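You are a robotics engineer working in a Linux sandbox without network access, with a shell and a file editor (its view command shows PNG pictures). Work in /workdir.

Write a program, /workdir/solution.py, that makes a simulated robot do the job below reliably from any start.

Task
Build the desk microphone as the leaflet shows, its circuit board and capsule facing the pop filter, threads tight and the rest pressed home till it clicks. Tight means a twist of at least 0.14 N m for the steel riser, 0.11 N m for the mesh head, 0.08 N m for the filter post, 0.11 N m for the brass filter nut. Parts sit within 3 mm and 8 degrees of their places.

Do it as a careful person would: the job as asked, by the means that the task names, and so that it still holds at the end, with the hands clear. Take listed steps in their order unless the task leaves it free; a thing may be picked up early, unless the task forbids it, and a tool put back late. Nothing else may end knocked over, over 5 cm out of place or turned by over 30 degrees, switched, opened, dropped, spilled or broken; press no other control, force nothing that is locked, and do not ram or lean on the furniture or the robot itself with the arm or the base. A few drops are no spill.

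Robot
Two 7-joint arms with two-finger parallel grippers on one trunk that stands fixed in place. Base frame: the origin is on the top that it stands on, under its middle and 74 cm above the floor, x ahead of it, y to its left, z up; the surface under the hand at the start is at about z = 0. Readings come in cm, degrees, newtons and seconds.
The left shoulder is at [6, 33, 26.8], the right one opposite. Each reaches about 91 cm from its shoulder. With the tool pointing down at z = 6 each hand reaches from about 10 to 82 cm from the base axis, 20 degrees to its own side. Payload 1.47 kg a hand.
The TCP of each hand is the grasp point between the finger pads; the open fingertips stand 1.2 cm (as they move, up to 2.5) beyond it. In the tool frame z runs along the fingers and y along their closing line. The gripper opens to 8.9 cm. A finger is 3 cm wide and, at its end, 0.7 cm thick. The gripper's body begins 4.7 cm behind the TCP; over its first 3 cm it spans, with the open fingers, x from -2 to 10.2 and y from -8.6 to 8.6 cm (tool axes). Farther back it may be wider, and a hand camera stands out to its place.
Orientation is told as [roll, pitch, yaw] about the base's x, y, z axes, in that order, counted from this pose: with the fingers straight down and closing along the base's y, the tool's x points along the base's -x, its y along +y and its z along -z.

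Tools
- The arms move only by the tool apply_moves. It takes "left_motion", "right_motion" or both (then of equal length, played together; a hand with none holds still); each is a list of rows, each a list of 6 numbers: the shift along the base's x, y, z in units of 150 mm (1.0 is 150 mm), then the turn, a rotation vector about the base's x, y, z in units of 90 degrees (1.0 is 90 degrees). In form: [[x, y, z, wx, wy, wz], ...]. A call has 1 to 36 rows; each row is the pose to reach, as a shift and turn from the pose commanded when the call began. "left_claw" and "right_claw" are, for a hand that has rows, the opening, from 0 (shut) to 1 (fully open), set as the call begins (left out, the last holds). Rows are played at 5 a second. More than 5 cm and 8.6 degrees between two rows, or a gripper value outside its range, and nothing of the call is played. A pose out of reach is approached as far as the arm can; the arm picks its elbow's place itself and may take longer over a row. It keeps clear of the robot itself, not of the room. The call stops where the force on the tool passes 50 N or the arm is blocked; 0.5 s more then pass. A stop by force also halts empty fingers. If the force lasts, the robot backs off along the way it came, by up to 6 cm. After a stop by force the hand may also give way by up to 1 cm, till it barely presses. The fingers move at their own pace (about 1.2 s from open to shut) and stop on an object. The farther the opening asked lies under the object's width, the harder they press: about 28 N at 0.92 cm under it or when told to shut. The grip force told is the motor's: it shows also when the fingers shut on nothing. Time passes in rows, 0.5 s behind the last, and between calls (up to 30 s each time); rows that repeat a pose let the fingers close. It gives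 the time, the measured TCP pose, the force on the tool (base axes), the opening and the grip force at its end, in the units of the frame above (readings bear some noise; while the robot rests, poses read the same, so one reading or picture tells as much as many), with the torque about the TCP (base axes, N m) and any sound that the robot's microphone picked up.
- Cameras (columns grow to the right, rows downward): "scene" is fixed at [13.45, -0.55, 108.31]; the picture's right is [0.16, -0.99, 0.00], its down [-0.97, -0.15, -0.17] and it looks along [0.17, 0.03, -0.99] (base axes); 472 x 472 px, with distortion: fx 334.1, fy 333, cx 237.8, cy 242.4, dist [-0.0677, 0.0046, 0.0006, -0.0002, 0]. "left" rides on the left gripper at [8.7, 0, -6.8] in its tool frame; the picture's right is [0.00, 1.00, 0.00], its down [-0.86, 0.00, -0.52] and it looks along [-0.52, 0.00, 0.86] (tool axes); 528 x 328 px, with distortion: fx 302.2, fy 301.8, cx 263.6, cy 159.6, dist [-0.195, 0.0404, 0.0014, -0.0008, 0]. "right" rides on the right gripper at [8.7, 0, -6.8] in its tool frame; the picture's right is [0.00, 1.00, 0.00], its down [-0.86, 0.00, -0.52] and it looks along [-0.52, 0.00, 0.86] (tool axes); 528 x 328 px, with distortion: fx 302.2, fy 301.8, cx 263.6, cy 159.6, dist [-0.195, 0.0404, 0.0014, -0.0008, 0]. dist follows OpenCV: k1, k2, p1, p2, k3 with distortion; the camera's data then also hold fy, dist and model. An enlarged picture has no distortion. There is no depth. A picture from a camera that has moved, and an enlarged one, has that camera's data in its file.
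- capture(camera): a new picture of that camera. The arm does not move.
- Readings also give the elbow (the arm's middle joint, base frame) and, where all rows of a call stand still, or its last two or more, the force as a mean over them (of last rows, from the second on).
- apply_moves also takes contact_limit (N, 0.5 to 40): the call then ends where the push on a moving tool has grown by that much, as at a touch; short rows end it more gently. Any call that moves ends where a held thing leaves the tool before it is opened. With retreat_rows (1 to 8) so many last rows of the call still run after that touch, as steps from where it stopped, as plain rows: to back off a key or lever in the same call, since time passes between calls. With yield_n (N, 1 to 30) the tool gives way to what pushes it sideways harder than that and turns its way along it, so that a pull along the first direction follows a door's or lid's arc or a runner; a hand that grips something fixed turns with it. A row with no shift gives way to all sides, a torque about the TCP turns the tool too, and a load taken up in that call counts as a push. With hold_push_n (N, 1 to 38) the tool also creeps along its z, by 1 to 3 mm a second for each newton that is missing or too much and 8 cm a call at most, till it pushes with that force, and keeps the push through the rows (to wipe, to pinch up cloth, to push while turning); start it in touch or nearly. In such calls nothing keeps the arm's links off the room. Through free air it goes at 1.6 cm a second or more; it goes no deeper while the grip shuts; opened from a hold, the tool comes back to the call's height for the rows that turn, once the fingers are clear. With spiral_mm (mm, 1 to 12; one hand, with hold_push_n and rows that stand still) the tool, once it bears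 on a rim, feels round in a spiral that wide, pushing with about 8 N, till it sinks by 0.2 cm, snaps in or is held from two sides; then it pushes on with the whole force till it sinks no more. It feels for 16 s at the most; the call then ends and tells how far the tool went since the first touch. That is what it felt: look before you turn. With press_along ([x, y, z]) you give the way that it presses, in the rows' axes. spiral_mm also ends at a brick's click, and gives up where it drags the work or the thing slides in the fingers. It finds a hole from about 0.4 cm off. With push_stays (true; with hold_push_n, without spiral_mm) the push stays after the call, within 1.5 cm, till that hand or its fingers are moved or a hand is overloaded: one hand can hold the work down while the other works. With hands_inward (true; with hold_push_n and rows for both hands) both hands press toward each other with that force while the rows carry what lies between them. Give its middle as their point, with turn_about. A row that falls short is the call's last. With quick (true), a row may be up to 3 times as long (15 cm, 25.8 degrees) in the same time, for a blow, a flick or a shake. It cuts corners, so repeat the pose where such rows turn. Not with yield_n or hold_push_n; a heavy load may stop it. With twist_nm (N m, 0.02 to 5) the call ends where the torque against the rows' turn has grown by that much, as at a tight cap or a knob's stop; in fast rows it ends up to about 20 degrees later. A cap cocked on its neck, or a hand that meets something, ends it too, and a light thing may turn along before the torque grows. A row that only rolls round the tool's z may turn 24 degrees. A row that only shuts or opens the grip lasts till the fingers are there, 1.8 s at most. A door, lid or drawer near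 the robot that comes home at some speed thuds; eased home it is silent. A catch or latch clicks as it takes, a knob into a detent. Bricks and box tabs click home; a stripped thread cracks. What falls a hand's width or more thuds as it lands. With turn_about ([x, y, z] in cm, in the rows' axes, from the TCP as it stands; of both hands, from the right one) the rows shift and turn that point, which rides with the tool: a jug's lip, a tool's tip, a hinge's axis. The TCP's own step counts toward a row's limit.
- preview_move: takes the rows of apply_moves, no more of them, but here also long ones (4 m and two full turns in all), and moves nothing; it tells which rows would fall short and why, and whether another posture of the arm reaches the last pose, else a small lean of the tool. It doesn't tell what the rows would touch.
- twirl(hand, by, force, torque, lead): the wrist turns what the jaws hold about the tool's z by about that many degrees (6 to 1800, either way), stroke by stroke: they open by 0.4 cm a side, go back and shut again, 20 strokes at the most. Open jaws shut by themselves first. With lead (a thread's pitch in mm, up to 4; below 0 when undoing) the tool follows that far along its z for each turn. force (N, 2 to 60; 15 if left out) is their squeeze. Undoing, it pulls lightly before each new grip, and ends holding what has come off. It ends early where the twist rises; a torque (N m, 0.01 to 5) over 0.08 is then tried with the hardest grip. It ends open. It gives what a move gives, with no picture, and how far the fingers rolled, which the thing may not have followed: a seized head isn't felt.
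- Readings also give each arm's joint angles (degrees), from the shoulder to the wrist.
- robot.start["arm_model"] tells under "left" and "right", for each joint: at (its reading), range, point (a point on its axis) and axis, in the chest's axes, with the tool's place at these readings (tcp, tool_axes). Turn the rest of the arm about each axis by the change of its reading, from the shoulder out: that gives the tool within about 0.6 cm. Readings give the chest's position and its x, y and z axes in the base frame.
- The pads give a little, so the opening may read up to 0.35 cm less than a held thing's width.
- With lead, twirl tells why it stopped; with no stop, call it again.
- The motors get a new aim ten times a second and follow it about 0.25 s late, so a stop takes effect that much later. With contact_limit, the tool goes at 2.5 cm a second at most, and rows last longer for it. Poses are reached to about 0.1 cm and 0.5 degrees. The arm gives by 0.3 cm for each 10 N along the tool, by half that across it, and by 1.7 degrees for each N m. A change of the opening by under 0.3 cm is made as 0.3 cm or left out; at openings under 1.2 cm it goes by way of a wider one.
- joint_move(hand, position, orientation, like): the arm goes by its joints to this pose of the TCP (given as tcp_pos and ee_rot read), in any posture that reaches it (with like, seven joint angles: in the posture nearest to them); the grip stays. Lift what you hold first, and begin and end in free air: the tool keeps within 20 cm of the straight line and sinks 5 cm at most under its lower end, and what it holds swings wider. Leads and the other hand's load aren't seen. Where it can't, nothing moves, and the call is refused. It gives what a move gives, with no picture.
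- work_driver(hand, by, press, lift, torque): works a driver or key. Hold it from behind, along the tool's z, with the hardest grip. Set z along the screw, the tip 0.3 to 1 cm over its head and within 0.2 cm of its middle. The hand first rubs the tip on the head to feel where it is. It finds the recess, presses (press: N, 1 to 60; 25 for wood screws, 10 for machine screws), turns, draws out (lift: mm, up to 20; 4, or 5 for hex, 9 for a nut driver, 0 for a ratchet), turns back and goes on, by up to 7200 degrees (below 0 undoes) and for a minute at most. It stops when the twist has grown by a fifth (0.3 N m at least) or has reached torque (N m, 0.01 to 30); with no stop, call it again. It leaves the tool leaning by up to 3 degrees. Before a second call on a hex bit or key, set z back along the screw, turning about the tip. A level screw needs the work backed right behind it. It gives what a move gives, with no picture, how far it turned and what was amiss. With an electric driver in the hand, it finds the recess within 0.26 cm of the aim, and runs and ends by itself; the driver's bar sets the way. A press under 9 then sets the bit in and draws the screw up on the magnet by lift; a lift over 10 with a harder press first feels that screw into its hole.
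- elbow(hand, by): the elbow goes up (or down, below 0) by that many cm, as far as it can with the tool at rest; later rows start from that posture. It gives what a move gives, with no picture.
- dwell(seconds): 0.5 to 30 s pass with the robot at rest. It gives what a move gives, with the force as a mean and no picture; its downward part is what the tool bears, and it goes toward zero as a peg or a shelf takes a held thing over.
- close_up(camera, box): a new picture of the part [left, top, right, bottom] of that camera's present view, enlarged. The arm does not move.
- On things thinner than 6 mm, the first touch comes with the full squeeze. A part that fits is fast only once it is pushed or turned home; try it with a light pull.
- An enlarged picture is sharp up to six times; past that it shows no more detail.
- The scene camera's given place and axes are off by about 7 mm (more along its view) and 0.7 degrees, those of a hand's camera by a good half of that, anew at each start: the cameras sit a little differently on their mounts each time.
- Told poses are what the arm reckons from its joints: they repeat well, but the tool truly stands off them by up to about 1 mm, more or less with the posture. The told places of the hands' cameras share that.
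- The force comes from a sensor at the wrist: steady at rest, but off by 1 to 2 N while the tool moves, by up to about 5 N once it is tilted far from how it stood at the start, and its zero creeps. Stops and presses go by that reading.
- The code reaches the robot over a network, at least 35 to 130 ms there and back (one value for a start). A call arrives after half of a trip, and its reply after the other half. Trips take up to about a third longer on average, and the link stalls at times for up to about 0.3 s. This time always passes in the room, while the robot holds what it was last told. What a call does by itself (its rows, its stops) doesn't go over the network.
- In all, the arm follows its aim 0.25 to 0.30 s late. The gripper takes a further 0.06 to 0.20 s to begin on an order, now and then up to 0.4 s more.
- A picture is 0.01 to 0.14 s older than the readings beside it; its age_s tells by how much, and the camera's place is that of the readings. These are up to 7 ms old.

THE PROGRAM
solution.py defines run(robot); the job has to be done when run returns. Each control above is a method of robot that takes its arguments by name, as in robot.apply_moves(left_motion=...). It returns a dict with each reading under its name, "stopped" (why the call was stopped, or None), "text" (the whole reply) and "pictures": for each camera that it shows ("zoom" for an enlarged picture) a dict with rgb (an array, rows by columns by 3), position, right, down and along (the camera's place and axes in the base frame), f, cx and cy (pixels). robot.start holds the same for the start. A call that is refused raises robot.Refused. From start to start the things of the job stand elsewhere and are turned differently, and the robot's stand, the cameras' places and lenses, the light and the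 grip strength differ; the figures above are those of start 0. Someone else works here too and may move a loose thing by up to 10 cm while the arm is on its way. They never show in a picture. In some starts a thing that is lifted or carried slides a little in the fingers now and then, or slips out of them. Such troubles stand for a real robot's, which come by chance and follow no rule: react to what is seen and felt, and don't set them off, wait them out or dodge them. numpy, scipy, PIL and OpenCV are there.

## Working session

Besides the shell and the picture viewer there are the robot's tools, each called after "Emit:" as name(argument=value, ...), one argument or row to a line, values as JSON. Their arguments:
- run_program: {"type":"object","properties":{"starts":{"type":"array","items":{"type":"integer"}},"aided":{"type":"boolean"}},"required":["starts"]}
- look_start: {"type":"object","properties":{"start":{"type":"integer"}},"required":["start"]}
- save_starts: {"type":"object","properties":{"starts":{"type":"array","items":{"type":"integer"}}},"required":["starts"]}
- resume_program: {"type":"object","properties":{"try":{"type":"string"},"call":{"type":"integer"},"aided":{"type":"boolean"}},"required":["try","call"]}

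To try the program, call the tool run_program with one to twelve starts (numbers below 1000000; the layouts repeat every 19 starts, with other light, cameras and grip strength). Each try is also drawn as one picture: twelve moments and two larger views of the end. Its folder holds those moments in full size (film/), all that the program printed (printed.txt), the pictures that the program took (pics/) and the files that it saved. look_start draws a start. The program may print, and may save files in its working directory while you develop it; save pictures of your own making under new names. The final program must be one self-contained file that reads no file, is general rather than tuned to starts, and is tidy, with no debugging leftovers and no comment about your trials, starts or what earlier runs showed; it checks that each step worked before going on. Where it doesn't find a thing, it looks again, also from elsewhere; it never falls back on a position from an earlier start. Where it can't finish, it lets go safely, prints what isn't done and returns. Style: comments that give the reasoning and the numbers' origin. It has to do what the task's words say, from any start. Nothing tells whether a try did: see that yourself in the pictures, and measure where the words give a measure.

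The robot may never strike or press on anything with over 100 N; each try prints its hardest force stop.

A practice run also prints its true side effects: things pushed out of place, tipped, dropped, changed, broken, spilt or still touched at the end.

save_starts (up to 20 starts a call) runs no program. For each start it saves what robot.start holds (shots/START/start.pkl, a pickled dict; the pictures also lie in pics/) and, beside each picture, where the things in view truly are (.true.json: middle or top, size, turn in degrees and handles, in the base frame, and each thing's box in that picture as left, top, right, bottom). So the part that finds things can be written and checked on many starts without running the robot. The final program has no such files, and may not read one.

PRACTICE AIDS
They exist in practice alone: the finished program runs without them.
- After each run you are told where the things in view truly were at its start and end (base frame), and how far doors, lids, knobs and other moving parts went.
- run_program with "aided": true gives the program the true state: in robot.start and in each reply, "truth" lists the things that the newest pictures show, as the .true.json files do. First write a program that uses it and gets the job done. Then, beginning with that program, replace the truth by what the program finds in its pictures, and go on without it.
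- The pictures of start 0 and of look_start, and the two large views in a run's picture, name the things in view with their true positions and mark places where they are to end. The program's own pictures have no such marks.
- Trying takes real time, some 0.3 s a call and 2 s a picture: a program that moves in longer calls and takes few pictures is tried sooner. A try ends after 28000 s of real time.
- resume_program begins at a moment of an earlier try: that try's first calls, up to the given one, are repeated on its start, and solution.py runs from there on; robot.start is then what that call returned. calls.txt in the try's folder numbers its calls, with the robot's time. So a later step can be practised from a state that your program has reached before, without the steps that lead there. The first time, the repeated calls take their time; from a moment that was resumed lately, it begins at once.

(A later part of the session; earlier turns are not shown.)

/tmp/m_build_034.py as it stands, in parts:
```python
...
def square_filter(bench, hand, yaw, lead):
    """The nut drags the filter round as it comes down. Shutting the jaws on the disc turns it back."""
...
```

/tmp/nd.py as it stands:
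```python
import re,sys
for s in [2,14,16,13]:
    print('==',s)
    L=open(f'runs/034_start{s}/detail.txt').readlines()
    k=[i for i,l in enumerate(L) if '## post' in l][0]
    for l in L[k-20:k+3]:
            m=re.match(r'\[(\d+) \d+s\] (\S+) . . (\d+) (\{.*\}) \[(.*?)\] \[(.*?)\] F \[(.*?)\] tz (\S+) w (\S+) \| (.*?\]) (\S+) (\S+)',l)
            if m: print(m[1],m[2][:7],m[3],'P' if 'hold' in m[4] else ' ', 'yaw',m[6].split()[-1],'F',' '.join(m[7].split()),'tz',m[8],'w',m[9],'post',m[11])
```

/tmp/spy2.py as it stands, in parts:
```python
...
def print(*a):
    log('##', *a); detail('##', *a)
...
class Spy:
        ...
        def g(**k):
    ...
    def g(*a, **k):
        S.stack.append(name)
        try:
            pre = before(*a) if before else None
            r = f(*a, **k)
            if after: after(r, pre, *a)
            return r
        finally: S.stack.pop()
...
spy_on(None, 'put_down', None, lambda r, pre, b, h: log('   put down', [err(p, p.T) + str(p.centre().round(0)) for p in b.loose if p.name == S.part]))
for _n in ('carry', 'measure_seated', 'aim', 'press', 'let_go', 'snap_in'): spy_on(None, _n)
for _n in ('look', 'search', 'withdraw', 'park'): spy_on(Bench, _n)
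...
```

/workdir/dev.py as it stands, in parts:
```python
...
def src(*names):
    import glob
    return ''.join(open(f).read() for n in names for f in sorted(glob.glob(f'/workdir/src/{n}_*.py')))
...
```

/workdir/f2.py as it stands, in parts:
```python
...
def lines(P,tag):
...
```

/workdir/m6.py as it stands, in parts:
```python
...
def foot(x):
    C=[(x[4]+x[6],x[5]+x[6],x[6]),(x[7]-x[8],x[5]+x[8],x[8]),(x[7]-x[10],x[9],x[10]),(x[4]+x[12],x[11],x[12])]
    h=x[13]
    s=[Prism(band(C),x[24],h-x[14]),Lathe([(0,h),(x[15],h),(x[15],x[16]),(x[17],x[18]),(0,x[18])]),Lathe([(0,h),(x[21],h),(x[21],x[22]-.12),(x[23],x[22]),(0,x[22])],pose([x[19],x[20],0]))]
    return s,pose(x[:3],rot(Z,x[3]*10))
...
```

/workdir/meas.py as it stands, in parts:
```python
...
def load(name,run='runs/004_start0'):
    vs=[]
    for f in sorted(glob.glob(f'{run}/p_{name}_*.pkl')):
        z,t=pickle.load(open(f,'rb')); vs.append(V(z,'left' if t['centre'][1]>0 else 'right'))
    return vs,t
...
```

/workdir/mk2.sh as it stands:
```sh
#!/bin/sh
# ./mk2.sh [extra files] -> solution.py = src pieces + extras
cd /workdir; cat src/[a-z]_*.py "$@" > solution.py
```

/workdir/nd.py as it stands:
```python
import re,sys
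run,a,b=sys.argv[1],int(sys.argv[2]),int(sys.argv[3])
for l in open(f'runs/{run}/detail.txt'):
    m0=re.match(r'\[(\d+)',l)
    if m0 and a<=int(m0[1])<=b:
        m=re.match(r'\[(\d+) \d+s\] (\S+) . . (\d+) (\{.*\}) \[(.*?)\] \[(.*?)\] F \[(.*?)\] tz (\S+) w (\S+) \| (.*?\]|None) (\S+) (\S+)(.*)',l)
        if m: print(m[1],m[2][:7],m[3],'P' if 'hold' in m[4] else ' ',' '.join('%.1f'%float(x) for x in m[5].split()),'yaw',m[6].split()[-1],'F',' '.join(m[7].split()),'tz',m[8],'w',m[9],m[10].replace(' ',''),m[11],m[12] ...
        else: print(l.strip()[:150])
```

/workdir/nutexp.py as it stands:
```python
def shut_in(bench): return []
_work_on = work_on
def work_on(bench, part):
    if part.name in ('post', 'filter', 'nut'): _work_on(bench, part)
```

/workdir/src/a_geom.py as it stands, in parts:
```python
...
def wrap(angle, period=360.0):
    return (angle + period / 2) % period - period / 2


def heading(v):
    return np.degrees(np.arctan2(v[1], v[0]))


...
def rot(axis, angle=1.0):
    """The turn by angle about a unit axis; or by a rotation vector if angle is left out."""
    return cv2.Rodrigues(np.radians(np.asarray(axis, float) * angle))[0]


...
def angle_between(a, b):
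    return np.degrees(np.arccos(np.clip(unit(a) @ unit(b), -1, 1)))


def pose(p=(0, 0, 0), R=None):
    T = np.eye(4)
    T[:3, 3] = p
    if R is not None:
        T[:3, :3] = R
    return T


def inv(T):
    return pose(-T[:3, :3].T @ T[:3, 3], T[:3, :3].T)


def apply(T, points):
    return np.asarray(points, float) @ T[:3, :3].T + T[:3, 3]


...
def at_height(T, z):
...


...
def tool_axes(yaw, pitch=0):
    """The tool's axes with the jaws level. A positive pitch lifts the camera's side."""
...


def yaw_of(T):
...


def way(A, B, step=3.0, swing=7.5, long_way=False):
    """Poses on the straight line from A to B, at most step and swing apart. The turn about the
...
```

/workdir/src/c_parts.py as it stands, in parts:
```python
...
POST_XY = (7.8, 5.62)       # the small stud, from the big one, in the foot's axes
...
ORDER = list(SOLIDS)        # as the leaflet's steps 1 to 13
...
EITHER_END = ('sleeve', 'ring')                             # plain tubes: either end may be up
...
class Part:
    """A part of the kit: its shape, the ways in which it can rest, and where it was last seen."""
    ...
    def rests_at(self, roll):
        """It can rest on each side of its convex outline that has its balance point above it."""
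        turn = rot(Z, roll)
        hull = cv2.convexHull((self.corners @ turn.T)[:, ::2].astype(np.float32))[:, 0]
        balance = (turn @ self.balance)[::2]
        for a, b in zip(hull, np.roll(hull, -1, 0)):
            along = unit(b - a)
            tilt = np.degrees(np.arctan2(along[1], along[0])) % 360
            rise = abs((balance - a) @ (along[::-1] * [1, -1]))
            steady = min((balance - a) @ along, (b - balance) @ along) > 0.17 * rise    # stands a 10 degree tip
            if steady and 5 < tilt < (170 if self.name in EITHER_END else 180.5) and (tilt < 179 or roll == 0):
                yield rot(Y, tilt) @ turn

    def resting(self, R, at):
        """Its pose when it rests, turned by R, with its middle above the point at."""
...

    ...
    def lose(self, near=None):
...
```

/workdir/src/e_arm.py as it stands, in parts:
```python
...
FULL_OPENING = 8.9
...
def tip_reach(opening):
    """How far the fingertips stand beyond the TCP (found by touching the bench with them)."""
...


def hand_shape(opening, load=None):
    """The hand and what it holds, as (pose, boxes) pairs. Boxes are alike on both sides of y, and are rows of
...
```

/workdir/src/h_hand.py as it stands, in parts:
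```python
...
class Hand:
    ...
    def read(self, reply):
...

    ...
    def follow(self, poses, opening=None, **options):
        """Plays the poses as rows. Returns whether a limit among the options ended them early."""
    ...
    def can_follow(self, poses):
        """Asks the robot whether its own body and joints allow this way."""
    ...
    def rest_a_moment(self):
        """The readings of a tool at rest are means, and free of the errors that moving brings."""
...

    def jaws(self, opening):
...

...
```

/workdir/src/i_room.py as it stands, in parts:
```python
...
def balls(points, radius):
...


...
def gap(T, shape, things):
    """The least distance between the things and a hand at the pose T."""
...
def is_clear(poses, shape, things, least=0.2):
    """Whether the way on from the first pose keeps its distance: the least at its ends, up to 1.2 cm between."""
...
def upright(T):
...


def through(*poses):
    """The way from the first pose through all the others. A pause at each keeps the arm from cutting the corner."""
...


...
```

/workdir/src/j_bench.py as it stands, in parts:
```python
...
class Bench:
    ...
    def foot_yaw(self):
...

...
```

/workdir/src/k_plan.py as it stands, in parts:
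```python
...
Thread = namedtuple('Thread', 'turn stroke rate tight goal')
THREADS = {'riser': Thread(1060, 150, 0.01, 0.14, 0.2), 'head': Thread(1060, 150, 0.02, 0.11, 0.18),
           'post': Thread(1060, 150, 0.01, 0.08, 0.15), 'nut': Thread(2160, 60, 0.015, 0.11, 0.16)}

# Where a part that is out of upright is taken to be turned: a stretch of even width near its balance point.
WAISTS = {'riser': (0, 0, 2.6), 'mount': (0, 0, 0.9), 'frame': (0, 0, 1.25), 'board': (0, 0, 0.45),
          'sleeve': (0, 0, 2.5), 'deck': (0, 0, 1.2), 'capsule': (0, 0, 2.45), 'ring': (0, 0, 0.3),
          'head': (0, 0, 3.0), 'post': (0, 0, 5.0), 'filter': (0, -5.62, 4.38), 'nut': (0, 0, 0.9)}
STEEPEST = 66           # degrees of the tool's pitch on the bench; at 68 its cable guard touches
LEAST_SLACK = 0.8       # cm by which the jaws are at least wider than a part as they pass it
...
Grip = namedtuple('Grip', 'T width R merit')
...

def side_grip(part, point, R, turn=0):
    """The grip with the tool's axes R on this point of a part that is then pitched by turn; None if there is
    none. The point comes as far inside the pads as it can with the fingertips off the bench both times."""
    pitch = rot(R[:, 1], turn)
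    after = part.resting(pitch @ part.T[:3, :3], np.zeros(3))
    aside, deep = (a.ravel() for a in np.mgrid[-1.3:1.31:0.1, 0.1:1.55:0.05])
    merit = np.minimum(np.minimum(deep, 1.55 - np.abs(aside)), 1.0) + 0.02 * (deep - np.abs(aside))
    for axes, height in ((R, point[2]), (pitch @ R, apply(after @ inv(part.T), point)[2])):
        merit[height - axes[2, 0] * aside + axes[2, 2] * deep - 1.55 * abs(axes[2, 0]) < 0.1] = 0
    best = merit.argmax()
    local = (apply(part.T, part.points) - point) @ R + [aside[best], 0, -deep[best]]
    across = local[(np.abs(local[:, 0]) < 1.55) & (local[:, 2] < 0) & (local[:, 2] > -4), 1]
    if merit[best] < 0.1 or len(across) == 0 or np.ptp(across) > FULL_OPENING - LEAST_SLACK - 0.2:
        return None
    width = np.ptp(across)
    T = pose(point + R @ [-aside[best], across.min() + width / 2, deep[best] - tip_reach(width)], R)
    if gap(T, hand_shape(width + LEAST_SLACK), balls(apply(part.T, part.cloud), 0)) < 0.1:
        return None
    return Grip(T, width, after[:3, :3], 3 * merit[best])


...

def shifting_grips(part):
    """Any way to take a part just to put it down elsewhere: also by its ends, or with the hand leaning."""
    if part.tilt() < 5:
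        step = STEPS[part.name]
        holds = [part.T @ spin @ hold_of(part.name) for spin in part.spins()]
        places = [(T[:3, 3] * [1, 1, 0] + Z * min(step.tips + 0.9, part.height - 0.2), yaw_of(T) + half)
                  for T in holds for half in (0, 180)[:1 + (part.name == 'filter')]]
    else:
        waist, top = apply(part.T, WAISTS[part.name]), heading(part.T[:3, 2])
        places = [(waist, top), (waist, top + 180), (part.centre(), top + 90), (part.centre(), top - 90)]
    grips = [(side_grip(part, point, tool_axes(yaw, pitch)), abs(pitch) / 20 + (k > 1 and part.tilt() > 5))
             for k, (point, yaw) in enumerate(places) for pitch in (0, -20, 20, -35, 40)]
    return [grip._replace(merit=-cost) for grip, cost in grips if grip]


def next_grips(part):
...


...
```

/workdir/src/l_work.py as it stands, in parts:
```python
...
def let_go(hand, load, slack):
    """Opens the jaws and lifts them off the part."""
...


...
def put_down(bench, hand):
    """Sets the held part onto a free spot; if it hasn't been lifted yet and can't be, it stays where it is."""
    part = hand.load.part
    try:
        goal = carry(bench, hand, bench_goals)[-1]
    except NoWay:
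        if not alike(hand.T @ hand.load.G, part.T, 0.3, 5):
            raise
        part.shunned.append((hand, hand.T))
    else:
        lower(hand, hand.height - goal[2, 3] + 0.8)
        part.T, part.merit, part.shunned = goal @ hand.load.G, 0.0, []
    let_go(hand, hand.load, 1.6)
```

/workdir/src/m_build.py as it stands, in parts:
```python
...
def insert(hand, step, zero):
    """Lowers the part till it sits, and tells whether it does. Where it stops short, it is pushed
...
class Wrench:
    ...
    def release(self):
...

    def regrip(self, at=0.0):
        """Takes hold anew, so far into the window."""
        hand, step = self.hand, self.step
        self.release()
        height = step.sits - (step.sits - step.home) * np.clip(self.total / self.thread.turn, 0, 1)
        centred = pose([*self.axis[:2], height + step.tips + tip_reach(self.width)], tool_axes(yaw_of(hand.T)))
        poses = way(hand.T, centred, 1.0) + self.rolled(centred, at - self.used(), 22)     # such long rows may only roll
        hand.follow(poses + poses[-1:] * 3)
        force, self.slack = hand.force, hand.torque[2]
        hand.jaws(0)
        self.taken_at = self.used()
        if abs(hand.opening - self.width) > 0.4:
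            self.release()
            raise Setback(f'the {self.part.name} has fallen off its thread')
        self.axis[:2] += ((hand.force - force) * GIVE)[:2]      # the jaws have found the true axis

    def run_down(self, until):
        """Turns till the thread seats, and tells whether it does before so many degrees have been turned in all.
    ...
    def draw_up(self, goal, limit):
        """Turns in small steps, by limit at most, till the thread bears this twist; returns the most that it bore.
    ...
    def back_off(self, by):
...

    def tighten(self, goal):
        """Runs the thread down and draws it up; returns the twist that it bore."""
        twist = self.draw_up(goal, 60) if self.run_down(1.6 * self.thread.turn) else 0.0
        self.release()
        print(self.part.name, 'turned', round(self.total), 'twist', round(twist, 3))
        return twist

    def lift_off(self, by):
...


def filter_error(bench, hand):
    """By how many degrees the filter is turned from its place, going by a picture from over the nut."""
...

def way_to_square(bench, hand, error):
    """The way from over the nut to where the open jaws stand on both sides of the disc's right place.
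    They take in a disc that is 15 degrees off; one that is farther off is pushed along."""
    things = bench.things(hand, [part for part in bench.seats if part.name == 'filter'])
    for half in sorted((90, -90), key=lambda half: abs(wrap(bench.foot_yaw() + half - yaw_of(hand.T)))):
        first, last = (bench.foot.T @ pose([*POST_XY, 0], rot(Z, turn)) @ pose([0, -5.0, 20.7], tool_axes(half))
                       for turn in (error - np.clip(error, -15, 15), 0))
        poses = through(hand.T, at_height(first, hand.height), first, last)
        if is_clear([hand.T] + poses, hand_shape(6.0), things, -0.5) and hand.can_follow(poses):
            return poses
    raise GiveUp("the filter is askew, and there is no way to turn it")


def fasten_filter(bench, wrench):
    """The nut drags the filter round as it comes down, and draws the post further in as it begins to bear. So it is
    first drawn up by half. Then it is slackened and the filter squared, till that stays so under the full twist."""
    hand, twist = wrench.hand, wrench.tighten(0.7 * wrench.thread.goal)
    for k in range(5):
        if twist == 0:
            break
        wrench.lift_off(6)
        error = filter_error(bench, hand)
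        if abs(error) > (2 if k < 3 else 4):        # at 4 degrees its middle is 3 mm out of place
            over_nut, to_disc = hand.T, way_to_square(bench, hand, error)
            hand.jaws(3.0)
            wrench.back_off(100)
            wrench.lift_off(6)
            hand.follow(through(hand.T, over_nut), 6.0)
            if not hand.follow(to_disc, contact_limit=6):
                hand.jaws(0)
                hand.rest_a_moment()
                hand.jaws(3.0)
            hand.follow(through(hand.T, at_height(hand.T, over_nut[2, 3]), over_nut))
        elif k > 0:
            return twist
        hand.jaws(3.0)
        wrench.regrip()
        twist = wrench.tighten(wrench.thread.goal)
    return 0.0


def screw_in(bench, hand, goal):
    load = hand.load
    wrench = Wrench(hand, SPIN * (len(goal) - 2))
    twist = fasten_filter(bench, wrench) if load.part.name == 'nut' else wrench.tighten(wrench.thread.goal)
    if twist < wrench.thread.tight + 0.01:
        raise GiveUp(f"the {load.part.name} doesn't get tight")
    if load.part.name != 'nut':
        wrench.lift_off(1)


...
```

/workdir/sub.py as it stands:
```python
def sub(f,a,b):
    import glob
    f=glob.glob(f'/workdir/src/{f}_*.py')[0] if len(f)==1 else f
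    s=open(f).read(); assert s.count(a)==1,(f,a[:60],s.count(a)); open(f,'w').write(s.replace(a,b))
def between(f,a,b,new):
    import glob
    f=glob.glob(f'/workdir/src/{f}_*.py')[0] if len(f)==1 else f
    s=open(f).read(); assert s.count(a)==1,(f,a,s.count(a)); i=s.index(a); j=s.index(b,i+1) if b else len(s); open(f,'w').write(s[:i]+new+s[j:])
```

```bash
cd /workdir
cat > /tmp/e.py <<'E'
from sub import *
between('k','def side_grip','def shifting_grips','''def side_grip(part, point, R, turn=0, drop=0.0):
    """The grip with the tool's axes R on this point of a part that is then pitched by turn; None if there is none.
    The point comes as far inside the pads as it can with the fingertips off the bench, both when the part is
    taken and when it is let go, so high over the bench as drop."""
    pitch = rot(R[:, 1], turn)
    after = part.resting(pitch @ part.T[:3, :3], drop * Z)
    aside, deep = (a.ravel() for a in np.mgrid[-1.3:1.31:0.1, 0.1:1.55:0.05])
    merit = np.minimum(np.minimum(deep, 1.55 - np.abs(aside)), 1.0) + 0.02 * (deep - np.abs(aside))
    for axes, height in ((R, point[2]), (pitch @ R, apply(after @ inv(part.T), point)[2])):
        merit[height - axes[2, 0] * aside + axes[2, 2] * deep - 1.55 * abs(axes[2, 0]) < 0.1] = 0
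    best = merit.argmax()
    local = (apply(part.T, part.points) - point) @ R + [aside[best], 0, -deep[best]]
    across = local[(np.abs(local[:, 0]) < 1.55) & (local[:, 2] < 0) & (local[:, 2] > -4), 1]
    if merit[best] < 0.1 or len(across) == 0 or np.ptp(across) > FULL_OPENING - LEAST_SLACK - 0.2:
        return None
    width = np.ptp(across)
    T = pose(point + R @ [-aside[best], across.min() + width / 2, deep[best] - tip_reach(width)], R)
    if gap(T, hand_shape(width + LEAST_SLACK), balls(apply(part.T, part.cloud), 0)) < 0.1:
        return None
    return Grip(T, width, after[:3, :3], 3 * merit[best])


def turning_grips(part):
    """The hand leans toward the part's top as it takes it, and the other way as it puts it down upright.
    A part that is upside down gets as far as lying, and is then taken again."""
    tilt, grips = part.tilt(), []
    point = apply(part.T, WAISTS[part.name])
    point[2] += 0.25 * (point[2] < 0.8)         # the rim of a flat disc is held in its upper half
    tops = range(0, 360, 30) if tilt > 175 else [heading(part.T[:3, 2])]
    if part.name in EITHER_END:
        tops = [tops[0], tops[0] + 180]
    ways = {(np.clip(round(tilt) - pitch, 0, 35), STEEPEST, 0.0) for pitch in (45, 60, STEEPEST)}
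    if part.name == 'nut' and tilt > 70:        # so small that it is let go just over the bench, and tips the rest of the way
        ways = [(12, STEEPEST, 0.6), (20, STEEPEST, 0.8)] if tilt > 175 else [(10, 60, 0.4), (20, 52, 0.4)]
    for top in tops:
        for lean, pitch, drop in ways:
            turn = min(tilt, lean + pitch)
            grip = side_grip(part, point, tool_axes(top + 180, -lean), turn, drop)
            if grip:
                grips.append(grip._replace(merit=grip.merit - 0.05 * (tilt - turn) - 0.01 * (turn - lean)))
    return grips


''')
sub('k',"'board': (0, 0, 0.45),","'board': (0, 0, 2.8),")
sub('l','''        part.T, part.merit, part.shunned = goal @ hand.load.G, 0.0, []
    let_go(hand, hand.load, 1.6)
''','''        part.T, part.merit, part.shunned = goal @ hand.load.G, 0.0, []
        if all(abs(part.T[2, 2] - rest[2, 2]) > 0.03 for rest in part.rests):
            part.lose()     # it will tip over into one of its rests
    let_go(hand, hand.load, 1.6)
''')
E
python3 /tmp/e.py; cat > /tmp/t.py <<'E'
from dev import *
for thr in ('0.17','0.06'):
  exec(src(*'abcdefghijklm').replace('> 0.17 * rise','> %s * rise'%thr))
  for name in ORDER[1:]:
    P=Part(name); out=[]
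    for R in P.rests[1:]:
        P.T=P.resting(R,np.array([35.,0,0])); g=next_grips(P)
        best=max(g,key=lambda g:g.merit) if g else None
        out.append('%.0f:%d%s'%(P.tilt(),len(g),'' if not g else '(%.1f->%.0f w%.1f)'%(best.merit,angle_between(best.R[:,2],Z),best.width)))
    print(name,' '.join(out), 'bal',P.balance.round(2))
E
OMP_NUM_THREADS=1 timeout 550 python3 -c "import sys; sys.path.insert(0,'.'); exec(open('/tmp/t.py').read())"; grep -h -A12 "slipped\|has shifted" runs/03[2-4]_start*/log.txt | grep -E "slipped|shifted|identify.*tilt" | cut -c1-130
```

```text
riser 90:3(1.6->0 w2.2) bal [0.   0.   2.31]
mount 180:12(-1.6->79 w5.8) 90:3(1.1->0 w5.8) bal [ 0.   -0.    0.91]
frame 90:3(1.9->0 w3.9) 90:3(1.9->0 w3.9) 90:3(1.9->0 w3.9) 90:3(1.9->0 w3.9) 90:3(1.9->0 w3.9) 90:3(1.9->0 w3.9) bal [0.01 0.02 1.5 ]
board 99:2(0.5->0 w2.6) 90:3(2.0->0 w1.6) bal [-0.    0.03  1.43]
sleeve 90:6(2.5->0 w4.1) bal [-0.03 -0.03  2.53]
deck 148:1(-0.9->47 w4.0) bal [0. 0. 1.]
capsule 99:2(0.7->0 w2.7) 180:12(-3.9->79 w2.7) bal [ 0.01 -0.    1.95]
ring  bal [0.01 0.01 0.31]
head 180:12(-1.5->79 w4.1) 90:3(2.5->0 w4.1) bal [0.01 0.01 3.16]
post 94:3(1.6->0 w1.3) bal [0.01 0.01 5.06]
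filter 97:2(1.0->0 w6.7) 97:2(1.0->0 w6.7) bal [ 0.   -4.11  1.83]
nut 180:24(-4.7->102 w2.1) 57:2(1.1->0 w2.1) 90:2(0.2->20 w2.1) bal [0.01 0.01 0.8 ]
riser 180:12(-1.6->79 w2.2) 90:3(1.6->0 w2.2) bal [0.   0.   2.31]
mount 120:1(1.4->19 w5.8) 180:12(-1.6->79 w5.8) 90:3(1.1->0 w5.8) bal [ 0.   -0.    0.91]
frame 109:1(1.8->8 w3.9) 180:12(-1.5->79 w3.9) 90:3(1.9->0 w3.9) 90:3(1.9->0 w3.9) 90:3(1.9->0 w3.9) 90:3(1.9->0 w3.9) 90:3(1.9->0 w3.9) 90:3(1.9->0 w3.9) bal [0.01 0.02 1.5 ]
board 99:2(0.5->0 w2.6) 90:3(2.0->0 w1.6) bal [-0.    0.03  1.43]
sleeve 90:6(2.5->0 w4.1) bal [-0.03 -0.03  2.53]
deck 107:1(0.7->6 w4.0) 148:1(-0.9->47 w4.0) 180:12(-2.0->79 w4.0) bal [0. 0. 1.]
capsule 99:2(0.7->0 w2.7) 180:12(-3.9->79 w2.7) bal [ 0.01 -0.    1.95]
ring 90:0 bal [0.01 0.01 0.31]
head 180:12(-1.5->79 w4.1) 90:3(2.5->0 w4.1) bal [0.01 0.01 3.16]
post 94:3(1.6->0 w1.3) bal [0.01 0.01 5.06]
filter 97:2(1.0->0 w6.7) 97:2(1.0->0 w6.7) bal [ 0.   -4.11  1.83]
nut 180:24(-4.7->102 w2.1) 57:2(1.1->0 w2.1) 90:2(0.2->20 w2.1) bal [0.01 0.01 0.8 ]
[674 1000s] ## Setback: the capsule slipped out of the fingers.
[679 1006s]    identify [ 60. -19.] capsule 1.18 [-0.04  0.06  0.04] tilt 98.9/99
[583 832s] ## Setback: the frame has shifted in the fingers.
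[79 136s] ## Setback: the riser slipped out of the fingers.
[84 141s]    identify [32.  9.] riser 1.07 [-0.03 -0.09  0.  ] tilt 0.0/0
[588 1039s] ## Setback: the deck slipped out of the fingers.
[594 1047s]    identify [44. 10.] deck 1.49 [ 0.16 -0.04 -0.  ] tilt 0.0/0
[291 678s] ## Setback: the ring slipped out of the fingers.
[162 261s] ## Setback: the nut slipped out of the fingers.
[169 267s]    identify [ 39. -35.] nut 1.37 [-0.14  0.08  0.  ] tilt 0.0/0
[191 313s] ## Setback: the nut slipped out of the fingers.
[206 344s]    identify [15. -3.] nut 1.42 [0.29 0.06 0.  ] tilt 0.0/0
```

```bash
cd /workdir && cat > /tmp/e.py <<'E'
from sub import *
sub('c','''            steady = min((balance - a) @ along, (b - balance) @ along) > 0.17 * rise    # stands a 10 degree tip
''','''            # It has to stand a tip of 4 degrees; of 10 if it is upside down, where it could fall any way.
            steady = min((balance - a) @ along, (b - balance) @ along) > (0.07 if tilt < 179 else 0.17) * rise
''')
sub('k',"if part.name == 'nut' and tilt > 70:        # so small","if part.height < 1.5 and tilt > 70:         # so flat")
between('m','def way_to_square','def screw_in','''def square_filter(bench, hand, error, goal):
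    """Turns the filter to the goal (degrees off its place), by shutting the jaws on its disc there.
    The open jaws take in a disc that is 15 degrees off; one that is farther off is pushed along."""
    over_nut, things = hand.T, bench.things(hand, [part for part in bench.seats if part.name == 'filter'])
    for half in sorted((90, -90), key=lambda half: abs(wrap(bench.foot_yaw() + half - yaw_of(over_nut)))):
        first, last = (bench.foot.T @ pose([*POST_XY, 0], rot(Z, turn)) @ pose([0, -5.0, 20.7], tool_axes(half))
                       for turn in (error - np.clip(error - goal, -15, 15), goal))
        poses = through(over_nut, at_height(first, hand.height), first, last)
        if is_clear([over_nut] + poses, hand_shape(6.0), things, -0.5) and hand.can_follow(poses):
            hand.jaws(6.0)
            if not hand.follow(poses, contact_limit=6):
                hand.jaws(0)
                hand.rest_a_moment()
                hand.jaws(3.0)
            return hand.follow(through(hand.T, at_height(hand.T, over_nut[2, 3]), over_nut))
    return None


def fasten_filter(bench, wrench):
    """The nut drags the filter round as it comes down, so that is squared a third of a turn before the nut seats.
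    It can't be done later: a nut that has been drawn up would undo the post's thread and not its own."""
    hand, thread = wrench.hand, wrench.thread
    seated = wrench.run_down(thread.turn - 120)
    for tries_left in (3, 2, 1, 0):
        wrench.lift_off(6)
        error = filter_error(bench, hand)
        if not tries_left or (seated and abs(error - 1) < 2.5):
            break
        if seated:
            wrench.back_off(120)
            wrench.lift_off(6)
        square_filter(bench, hand, error, 2.5)      # the nut takes 1 degree of that, and often more as it is drawn up
        wrench.regrip()
        seated = wrench.run_down(1.6 * thread.turn)
    wrench.regrip()
    twist = wrench.tighten()
    wrench.lift_off(6)
    error = filter_error(bench, hand)
    if error < -3:      # the nut has drawn the post further in, which can spare 8 degrees and still be tight
        square_filter(bench, hand, error, min(error + 8, -1))
        error = filter_error(bench, hand)
    if abs(error) > 4.4:        # which puts its middle 3 mm off
        print(f'Not done: the filter stands {error:.0f} degrees askew.')
    return twist


''')
sub('m','''    def tighten(self, goal):
        """Runs the thread down and draws it up; returns the twist that it bore."""
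        twist = self.draw_up(goal, 60)''','''    def tighten(self):
        """Runs the thread down and draws it up; returns the twist that it bore."""
        twist = self.draw_up(self.thread.goal, 60)''')
sub('m',"wrench.tighten(wrench.thread.goal)\n    if twist <","wrench.tighten()\n    if twist <")
sub('m','''        self.release()
        height = step.sits''','''        self.release()
        if hand.opening > self.width + 1.3:
            hand.jaws(self.width + 1.0)
        height = step.sits''')
sub('k',"'post': Thread(1060, 150, 0.01, 0.08, 0.15)","'post': Thread(1060, 150, 0.01, 0.08, 0.18)")
sub('spy.py',"'measure_seated', ","'measure_seated', 'square_filter', ")
E
python3 /tmp/e.py; cat spy.py nutexp.py > /tmp/spy2.py && ./mk2.sh /tmp/spy2.py && python3 -c "import solution" && sed -n '/^def screw_in/,/^def build_in/p' src/m_build.py
```

```text
def screw_in(bench, hand, goal):
    load = hand.load
    wrench = Wrench(hand, SPIN * (len(goal) - 2))
    twist = fasten_filter(bench, wrench) if load.part.name == 'nut' else wrench.tighten()
    if twist < wrench.thread.tight + 0.01:
        raise GiveUp(f"the {load.part.name} doesn't get tight")
    if load.part.name != 'nut':
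        wrench.lift_off(1)


def build_in(bench, hand):
```

```bash
cd /workdir; ls; wc -l src/*.py solution.py; cat nutexp.py; cat mk2.sh
```

```text
cams0.pkl
clut.py
dev.py
dims.pkl
exp_base.py
exp_common.py
exp_common2.py
explore1.py
explore2.py
f1.py
f2.py
held.py
lastlog.sh
layouts.py
lib0.py
m1.py
m2.py
m3.py
m4.py
m5.py
m6.py
m7.py
meas.py
mk.sh
mk2.sh
mont.py
nd.py
nutexp.py
pics
plansim.py
r.py
r1.py
runs
s1.py
shots
solution.py
spy.py
src
start0
state.py
stats.py
sub.py
thr.py
x1.py
   111 src/a_geom.py
   148 src/b_shapes.py
   106 src/c_parts.py
   188 src/d_view.py
    76 src/e_arm.py
   133 src/f_find.py
    47 src/g_lens.py
   222 src/h_hand.py
   115 src/i_room.py
   199 src/j_bench.py
   241 src/k_plan.py
    89 src/l_work.py
   327 src/m_build.py
    95 src/n_run.py
  2225 solution.py
  4322 total
def shut_in(bench): return []
_work_on = work_on
def work_on(bench, part):
    if part.name in ('post', 'filter', 'nut'): _work_on(bench, part)
#!/bin/sh
# ./mk2.sh [extra files] -> solution.py = src pieces + extras
cd /workdir; cat src/[a-z]_*.py "$@" > solution.py
```

```bash
cd /workdir; cat src/m_build.py
```

```text
# ======================================================================================
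# Building a part in.
# ======================================================================================
def measure_foot(bench, hand):
    """Measures the foot anew by its plate: it may have been moved, or have turned with a thread."""
    view, foot = hand.view(), bench.foot
    sight = edges_of(foot.solids[:1], view, placed(foot.solids[1:], foot.T))
    T = settle(sight, foot.T, (X, Y), 1.5, Z, 6)
    T, support = fit_edges([sight], T, freedom([0.5 * X, 0.5 * Y], [3 * Z]))
    if support < 0.2:       # a true fit has 0.4 or more
        hand.rise(HIGH + 4 - hand.height)
        bench.look(hand)
        raise Moved("the foot isn't where it was")
    foot.T = T
    return support


def measure_held(hand, within=np.inf):
    """Measures how the part sits in the fingers, or just its stretch within so many cm of its axis.
    They fix it along y, but it can slide and swivel between them."""
    part, held = hand.load.part, hand.T @ hand.load.G
    view = hand.view(apply(held, part.corners[np.hypot(*part.corners.T[:2]) < within]), 1.3)
    view.blocked[:] = False
    held = hand.T @ hand.load.G
    sight = edges_of(part.solids, view, placed(finger_solids(hand.opening)[::4], hand.T))
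    x, y, z = hand.T[:3, :3].T
    depth = part.height + (held[2, 3] - hand.height) + tip_reach(hand.opening)      # of its top between the fingers
    fits = []
    for slid in np.arange(0, np.clip(depth - 0.3, 0.1, 0.1 if within < np.inf else 3.6), 0.35):
        T = settle(sight, shifted(held, slid * z), (x, 0.3 * y), 0.8, y, 10)
        shifts = [0.3 * x, 0.1 * y, (0.2 if slid or within < np.inf else 0.05) * z]
        T, support = fit_edges([sight], T, freedom(shifts, [3 * y], lever=(T - hand.T)[:3, 3] @ x * x))
        # A shift along the line of sight hardly shows, so the fit that needs the least change is preferred.
        fits.append((support - 0.05 * bool(slid) - 0.5 * abs((part.centre(T) - part.centre(held)) @ x), support, T))
    _, support, T = max(fits, key=lambda fit: fit[0])
    if support < 0.2:       # a true fit has 0.33 or more
        raise Setback(f"the {part.name} doesn't sit in the fingers as it should")
    hand.load = hand.load._replace(G=inv(hand.T) @ T)
    return support


def measure_target(bench, hand, step):
    """Measures the top of what the part goes onto, and returns the foot's pose that goes with it."""
    foot = bench.foot
    target = [solid for solid in foot.solids[1:] if np.linalg.norm(solid.place[:2, 3] - step.xy) < 1
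              and apply(solid.place, solid.corners())[:, 2].max() > step.rim - 5.6]
    if hand.load.part.name == 'nut':
        del target[1:]      # only the post: the filter droops till the nut holds it
    others = placed([solid for solid in foot.solids if solid not in target], foot.T)
    corners = np.vstack([apply(foot.T @ solid.place, solid.corners()) for solid in target])
    sight = edges_of(target, hand.view(corners[corners[:, 2] > step.rim - 5.6], 1.0), others)
    T = settle(sight, foot.T, (X, Y), 0.6)
    return fit_edges([sight], T, freedom([0.3 * X, 0.3 * Y], [2 * Z] * (hand.load.part.name == 'board')))


def measure_seated(bench, hand, part, turns=(0,), droop=0):
    """Looks for a part on its seat, turned by one of these angles. Returns by how much it is, or None if it isn't there."""
    foot, step = bench.foot, STEPS[part.name]
    seats = [foot.T @ pose([*step.xy, step.home], rot(Z, turn) @ rot(X, droop)) for turn in turns]
    view = hand.view(np.vstack([apply(T, part.corners) for T in seats]), 0.8)
    sight = edges_of(part.solids, view, placed(foot.solids, foot.T))
    unsure = freedom([0.2 * X, 0.2 * Y, 0.02 * droop * Z], [2 * Z * (part.name in ROLLS)], turn=0.5 + 0.1 * droop)
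    fits = [fit_edges([sight], settle(sight, T, (X, Y), 0.4, Z, 3 * (len(turns) > 1)), unsure) for T in seats]
    T, support = max(fits, key=lambda fit: fit[1])
    print('seated', part.name, round(support, 2))
    return wrap(heading(T[:3, 0]) - bench.foot_yaw()) if support > 0.2 else None


def aim(bench, hand, step, goal):
    """Brings the held part right over its seat, and tells whether it got there without touching anything."""
    spin = inv(bench.foot.T @ pose([*step.xy, step.home])) @ goal[1] @ hand.load.G

    def hover(foot, back=0.0):
        T = foot @ pose([*step.xy, step.rim + 0.8], spin[:3, :3]) @ pose(-back * Y)
        T = pose(T[:3, 3], align(T[:3, 2], Z) @ T[:3, :3]) @ inv(hand.load.G)
        return not hand.follow(way(hand.T, T, 0.5) + [T], contact_limit=5)

    measure_foot(bench, hand)
    measure_held(hand)
    if hand.load.part.name == 'filter':     # its arm hides the stud; drawn back, it shows the hole right beside it
        if not hover(bench.foot.T, 1.7):
            return False
        measure_held(hand, 2.0)
    T, support = measure_target(bench, hand, step)
    return hover(T if support > 0.15 else bench.foot.T)


def insert(hand, step, zero):
    """Lowers the part till it sits, and tells whether it does. Where it stops short, it is pushed
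    lightly, and then felt round with. Its height is known to about 0.1 cm."""
    def short():
        return (hand.T @ hand.load.G)[2, 3] - step.sits

    over = hand.T
    allowed = min(0.25, 0.4 * (step.rim - step.sits))       # the deck's rim is only 0.27 cm over its seat
    for k in range(7):
        if not hand.rise(-short() - 0.6, step=0.15, contact_limit=3):
            return False        # there is nothing under it
        before = short()
        hand.push(4.5)
        stuck = short() > max(allowed, before - 0.2)
        if stuck and hand.load.part.name == 'filter':       # the spiral's 8 N would swivel it in the jaws
            hand.follow(through(hand.T, over, shifted(over, 0.18 * level(yaw_of(over) + 120 * k + 60 * (k > 2)))))
            continue
        if stuck:
            hand.push(8, spiral_mm=3)
            allowed = 0.25
        if short() < allowed:
            hand.ease(zero, (1, 1, 0))
            return short() > -0.5
        hand.ease(zero)
    return False


def press(hand, zero):
    """Presses the part till it clicks, which takes about 20 N, and tells whether it did. The arm's give turns up to
    half of a push sideways, which would cock the part; so each small step also gives way to the force from the side."""
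    for _ in range(30):
        push = hand.force - zero
        if 'snap' in hand.sounds or push[2] > 34:
            break
        hand.nudge(push * GIVE * [1, 1, 0] - 0.15 * Z)
    for share in (0.4, 0.6, 1.0):
        hand.ease(zero, (1, 1, share))
    return 'snap' in hand.sounds


def snap_in(hand, zero):
    """Presses the held part home. One that is cocked drops straight when it is let go, and is then pressed again."""
    load, hand.load, level_grip = hand.load, None, hand.T
    clicked = press(hand, zero)
    if not clicked:
        hand.jaws(load.width + 0.8)
        hand.go(level_grip)
        hand.jaws(0)
        clicked = press(hand, zero)
    hand.load = load._replace(width=hand.opening)
    return clicked


def seat(bench, hand, goal):
    """Sets the held part onto its seat, and presses it home if it has a catch."""
    part = hand.load.part
    for _ in range(3):
        aimed = aim(bench, hand, STEPS[part.name], goal)
        hand.rest_a_moment()
        over, zero, hand.sounds = hand.T, hand.force, ''
        if aimed and insert(hand, STEPS[part.name], zero) and (part.name not in SNAPS or snap_in(hand, zero)):
            return hand.ease(zero)
        hand.follow(way(hand.T, over, 0.5) + through(over, at_height(over, goal[0][2, 3]), goal[0]))
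    raise Setback(f"the {part.name} doesn't go in")


class Wrench:
    """The hand at work on a thread: it turns the part through a window of yaws, lets go, and turns back."""

    def __init__(self, hand, window):
        self.hand, self.window, self.part, self.width = hand, window, hand.load.part, hand.load.width
        self.step, self.thread = STEPS[self.part.name], THREADS[self.part.name]
        self.axis, self.first = (hand.T @ hand.load.G)[:3, 3], yaw_of(hand.T)
        self.total, self.slack = 0.0, 0.0       # degrees turned; the twist that is read with the jaws open
        self.taken_at = 0.0                     # where in the window the jaws were shut; None while they are open
        hand.load = None

    def used(self):
        """How far through the window the hand has come."""
        return wrap(self.first - yaw_of(self.hand.T) - self.window / 2) + self.window / 2

    def rolled(self, T, by, pace):
        """The poses that turn T clockwise about the thread's axis, by up to pace degrees a row."""
        count = int(np.ceil(abs(by) / pace))
        return [turned(T, rot(Z, -by * (k + 1) / count), self.axis) for k in range(count)]

    def roll(self, by, pace, **options):
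        """Returns whether a limit among the options ended the turn."""
        poses = self.rolled(self.hand.T, by, pace)
        return self.hand.follow(poses + poses[-1:], **options)

    def release(self):
        if self.taken_at is not None:
            self.total, self.taken_at = self.total + self.used() - self.taken_at, None
            self.hand.jaws(self.width + 1.0)

    def regrip(self, at=0.0):
        """Takes hold anew, so far into the window."""
        hand, step = self.hand, self.step
        self.release()
        if hand.opening > self.width + 1.3:
            hand.jaws(self.width + 1.0)
        height = step.sits - (step.sits - step.home) * np.clip(self.total / self.thread.turn, 0, 1)
        centred = pose([*self.axis[:2], height + step.tips + tip_reach(self.width)], tool_axes(yaw_of(hand.T)))
        poses = way(hand.T, centred, 1.0) + self.rolled(centred, at - self.used(), 22)     # such long rows may only roll
        hand.follow(poses + poses[-1:] * 3)
        force, self.slack = hand.force, hand.torque[2]
        hand.jaws(0)
        self.taken_at = self.used()
        if abs(hand.opening - self.width) > 0.4:
            self.release()
            raise Setback(f'the {self.part.name} has fallen off its thread')
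        self.axis[:2] += ((hand.force - force) * GIVE)[:2]      # the jaws have found the true axis

    def run_down(self, until):
        """Turns till the thread seats, and tells whether it does before so many degrees have been turned in all.
        A stop comes some 0.3 s late, so the first stroke and those near the seat are slow."""
        while self.total < until - 5:
            stroke = min(self.window - self.used(), until - self.total)
            fast = 0 < self.total < 0.85 * self.thread.turn - stroke
            if self.roll(stroke, 20 if fast else 6, hold_push_n=3, twist_nm=0.15 if fast else 0.05) \
                    and self.draw_up(0.05, 20) > 0.04:
                return True
            self.regrip()
        return False

    def draw_up(self, goal, limit):
        """Turns in small steps, by limit at most, till the thread bears this twist; returns the most that it bore.
        The twist is read at rest, since a turning thread gives short peaks that are far higher."""
        self.regrip()
        twist = most = 0.0
        while twist < goal and limit > 0:
            by = np.clip((goal + 0.01 - twist) / self.thread.rate, 1, 4)
            if self.used() + by > self.window + 2:
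                self.regrip()
            self.hand.nudge(yaw=-by)
            twist, limit = self.hand.torque[2] - self.slack, limit - by
            most = max(most, twist)
        return most

    def back_off(self, by):
        while by > 5:
            stroke = min(by, self.window)
            self.regrip(stroke)
            self.roll(-stroke, 8)
            by -= stroke

    def tighten(self):
        """Runs the thread down and draws it up; returns the twist that it bore."""
        twist = self.draw_up(self.thread.goal, 60) if self.run_down(1.6 * self.thread.turn) else 0.0
        self.release()
        print(self.part.name, 'turned', round(self.total), 'twist', round(twist, 3))
        return twist

    def lift_off(self, by):
        self.release()
        self.hand.rise(self.part.height - self.step.tips + by, step=1.0)


def filter_error(bench, hand):
    """By how many degrees the filter is turned from its place, going by a picture from over the nut."""
    hand.jaws(7.2)
    measure_foot(bench, hand)
    error = measure_seated(bench, hand, next(part for part in bench.seats if part.name == 'filter'), range(-35, 21, 5))
    if error is None:
        raise GiveUp("the filter can't be made out under its nut")
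    return error


def square_filter(bench, hand, error, goal):
    """Turns the filter to the goal (degrees off its place), by shutting the jaws on its disc there.
    The open jaws take in a disc that is 15 degrees off; one that is farther off is pushed along."""
    over_nut, things = hand.T, bench.things(hand, [part for part in bench.seats if part.name == 'filter'])
    for half in sorted((90, -90), key=lambda half: abs(wrap(bench.foot_yaw() + half - yaw_of(over_nut)))):
        first, last = (bench.foot.T @ pose([*POST_XY, 0], rot(Z, turn)) @ pose([0, -5.0, 20.7], tool_axes(half))
                       for turn in (error - np.clip(error - goal, -15, 15), goal))
        poses = through(over_nut, at_height(first, hand.height), first, last)
        if is_clear([over_nut] + poses, hand_shape(6.0), things, -0.5) and hand.can_follow(poses):
            hand.jaws(6.0)
            if not hand.follow(poses, contact_limit=6):
                hand.jaws(0)
                hand.rest_a_moment()
                hand.jaws(3.0)
            return hand.follow(through(hand.T, at_height(hand.T, over_nut[2, 3]), over_nut))
    return None


def fasten_filter(bench, wrench):
    """The nut drags the filter round as it comes down, so that is squared a third of a turn before the nut seats.
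    It can't be done later: a nut that has been drawn up would undo the post's thread and not its own."""
    hand, thread = wrench.hand, wrench.thread
    seated = wrench.run_down(thread.turn - 120)
    for tries_left in (3, 2, 1, 0):
        wrench.lift_off(6)
        error = filter_error(bench, hand)
        if not tries_left or (seated and abs(error - 1) < 2.5):
            break
        if seated:
            wrench.back_off(120)
            wrench.lift_off(6)
        square_filter(bench, hand, error, 2.5)      # the nut takes 1 degree of that, and often more as it is drawn up
        wrench.regrip()
        seated = wrench.run_down(1.6 * thread.turn)
    wrench.regrip()
    twist = wrench.tighten()
    wrench.lift_off(6)
    error = filter_error(bench, hand)
    if error < -3:      # the nut has drawn the post further in, which can spare 8 degrees and still be tight
        square_filter(bench, hand, error, min(error + 8, -1))
        error = filter_error(bench, hand)
    if abs(error) > 4.4:        # which puts its middle 3 mm off
        print(f'Not done: the filter stands {error:.0f} degrees askew.')
    return twist


def screw_in(bench, hand, goal):
    load = hand.load
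    wrench = Wrench(hand, SPIN * (len(goal) - 2))
    twist = fasten_filter(bench, wrench) if load.part.name == 'nut' else wrench.tighten()
    if twist < wrench.thread.tight + 0.01:
        raise GiveUp(f"the {load.part.name} doesn't get tight")
    if load.part.name != 'nut':
        wrench.lift_off(1)


def build_in(bench, hand):
    part = hand.load.part
    goal = carry(bench, hand, seat_goals)
    seat(bench, hand, goal)
    part.lose(hand.T[:3, 3])        # unless it proves to be built in
    if part.name in THREADS:
        screw_in(bench, hand, goal)
    else:
        let_go(hand, hand.load, 1.0)
        turns, droop = (range(-20, 21, 5), 11) if part.name == 'filter' else ((0,), 0)      # it droops till the nut holds it
        if part.name not in SNAPS and measure_seated(bench, hand, part, turns, droop) is None:
            raise Setback(f"the {part.name} hasn't stayed on its seat")
    bench.built_in(part)
```

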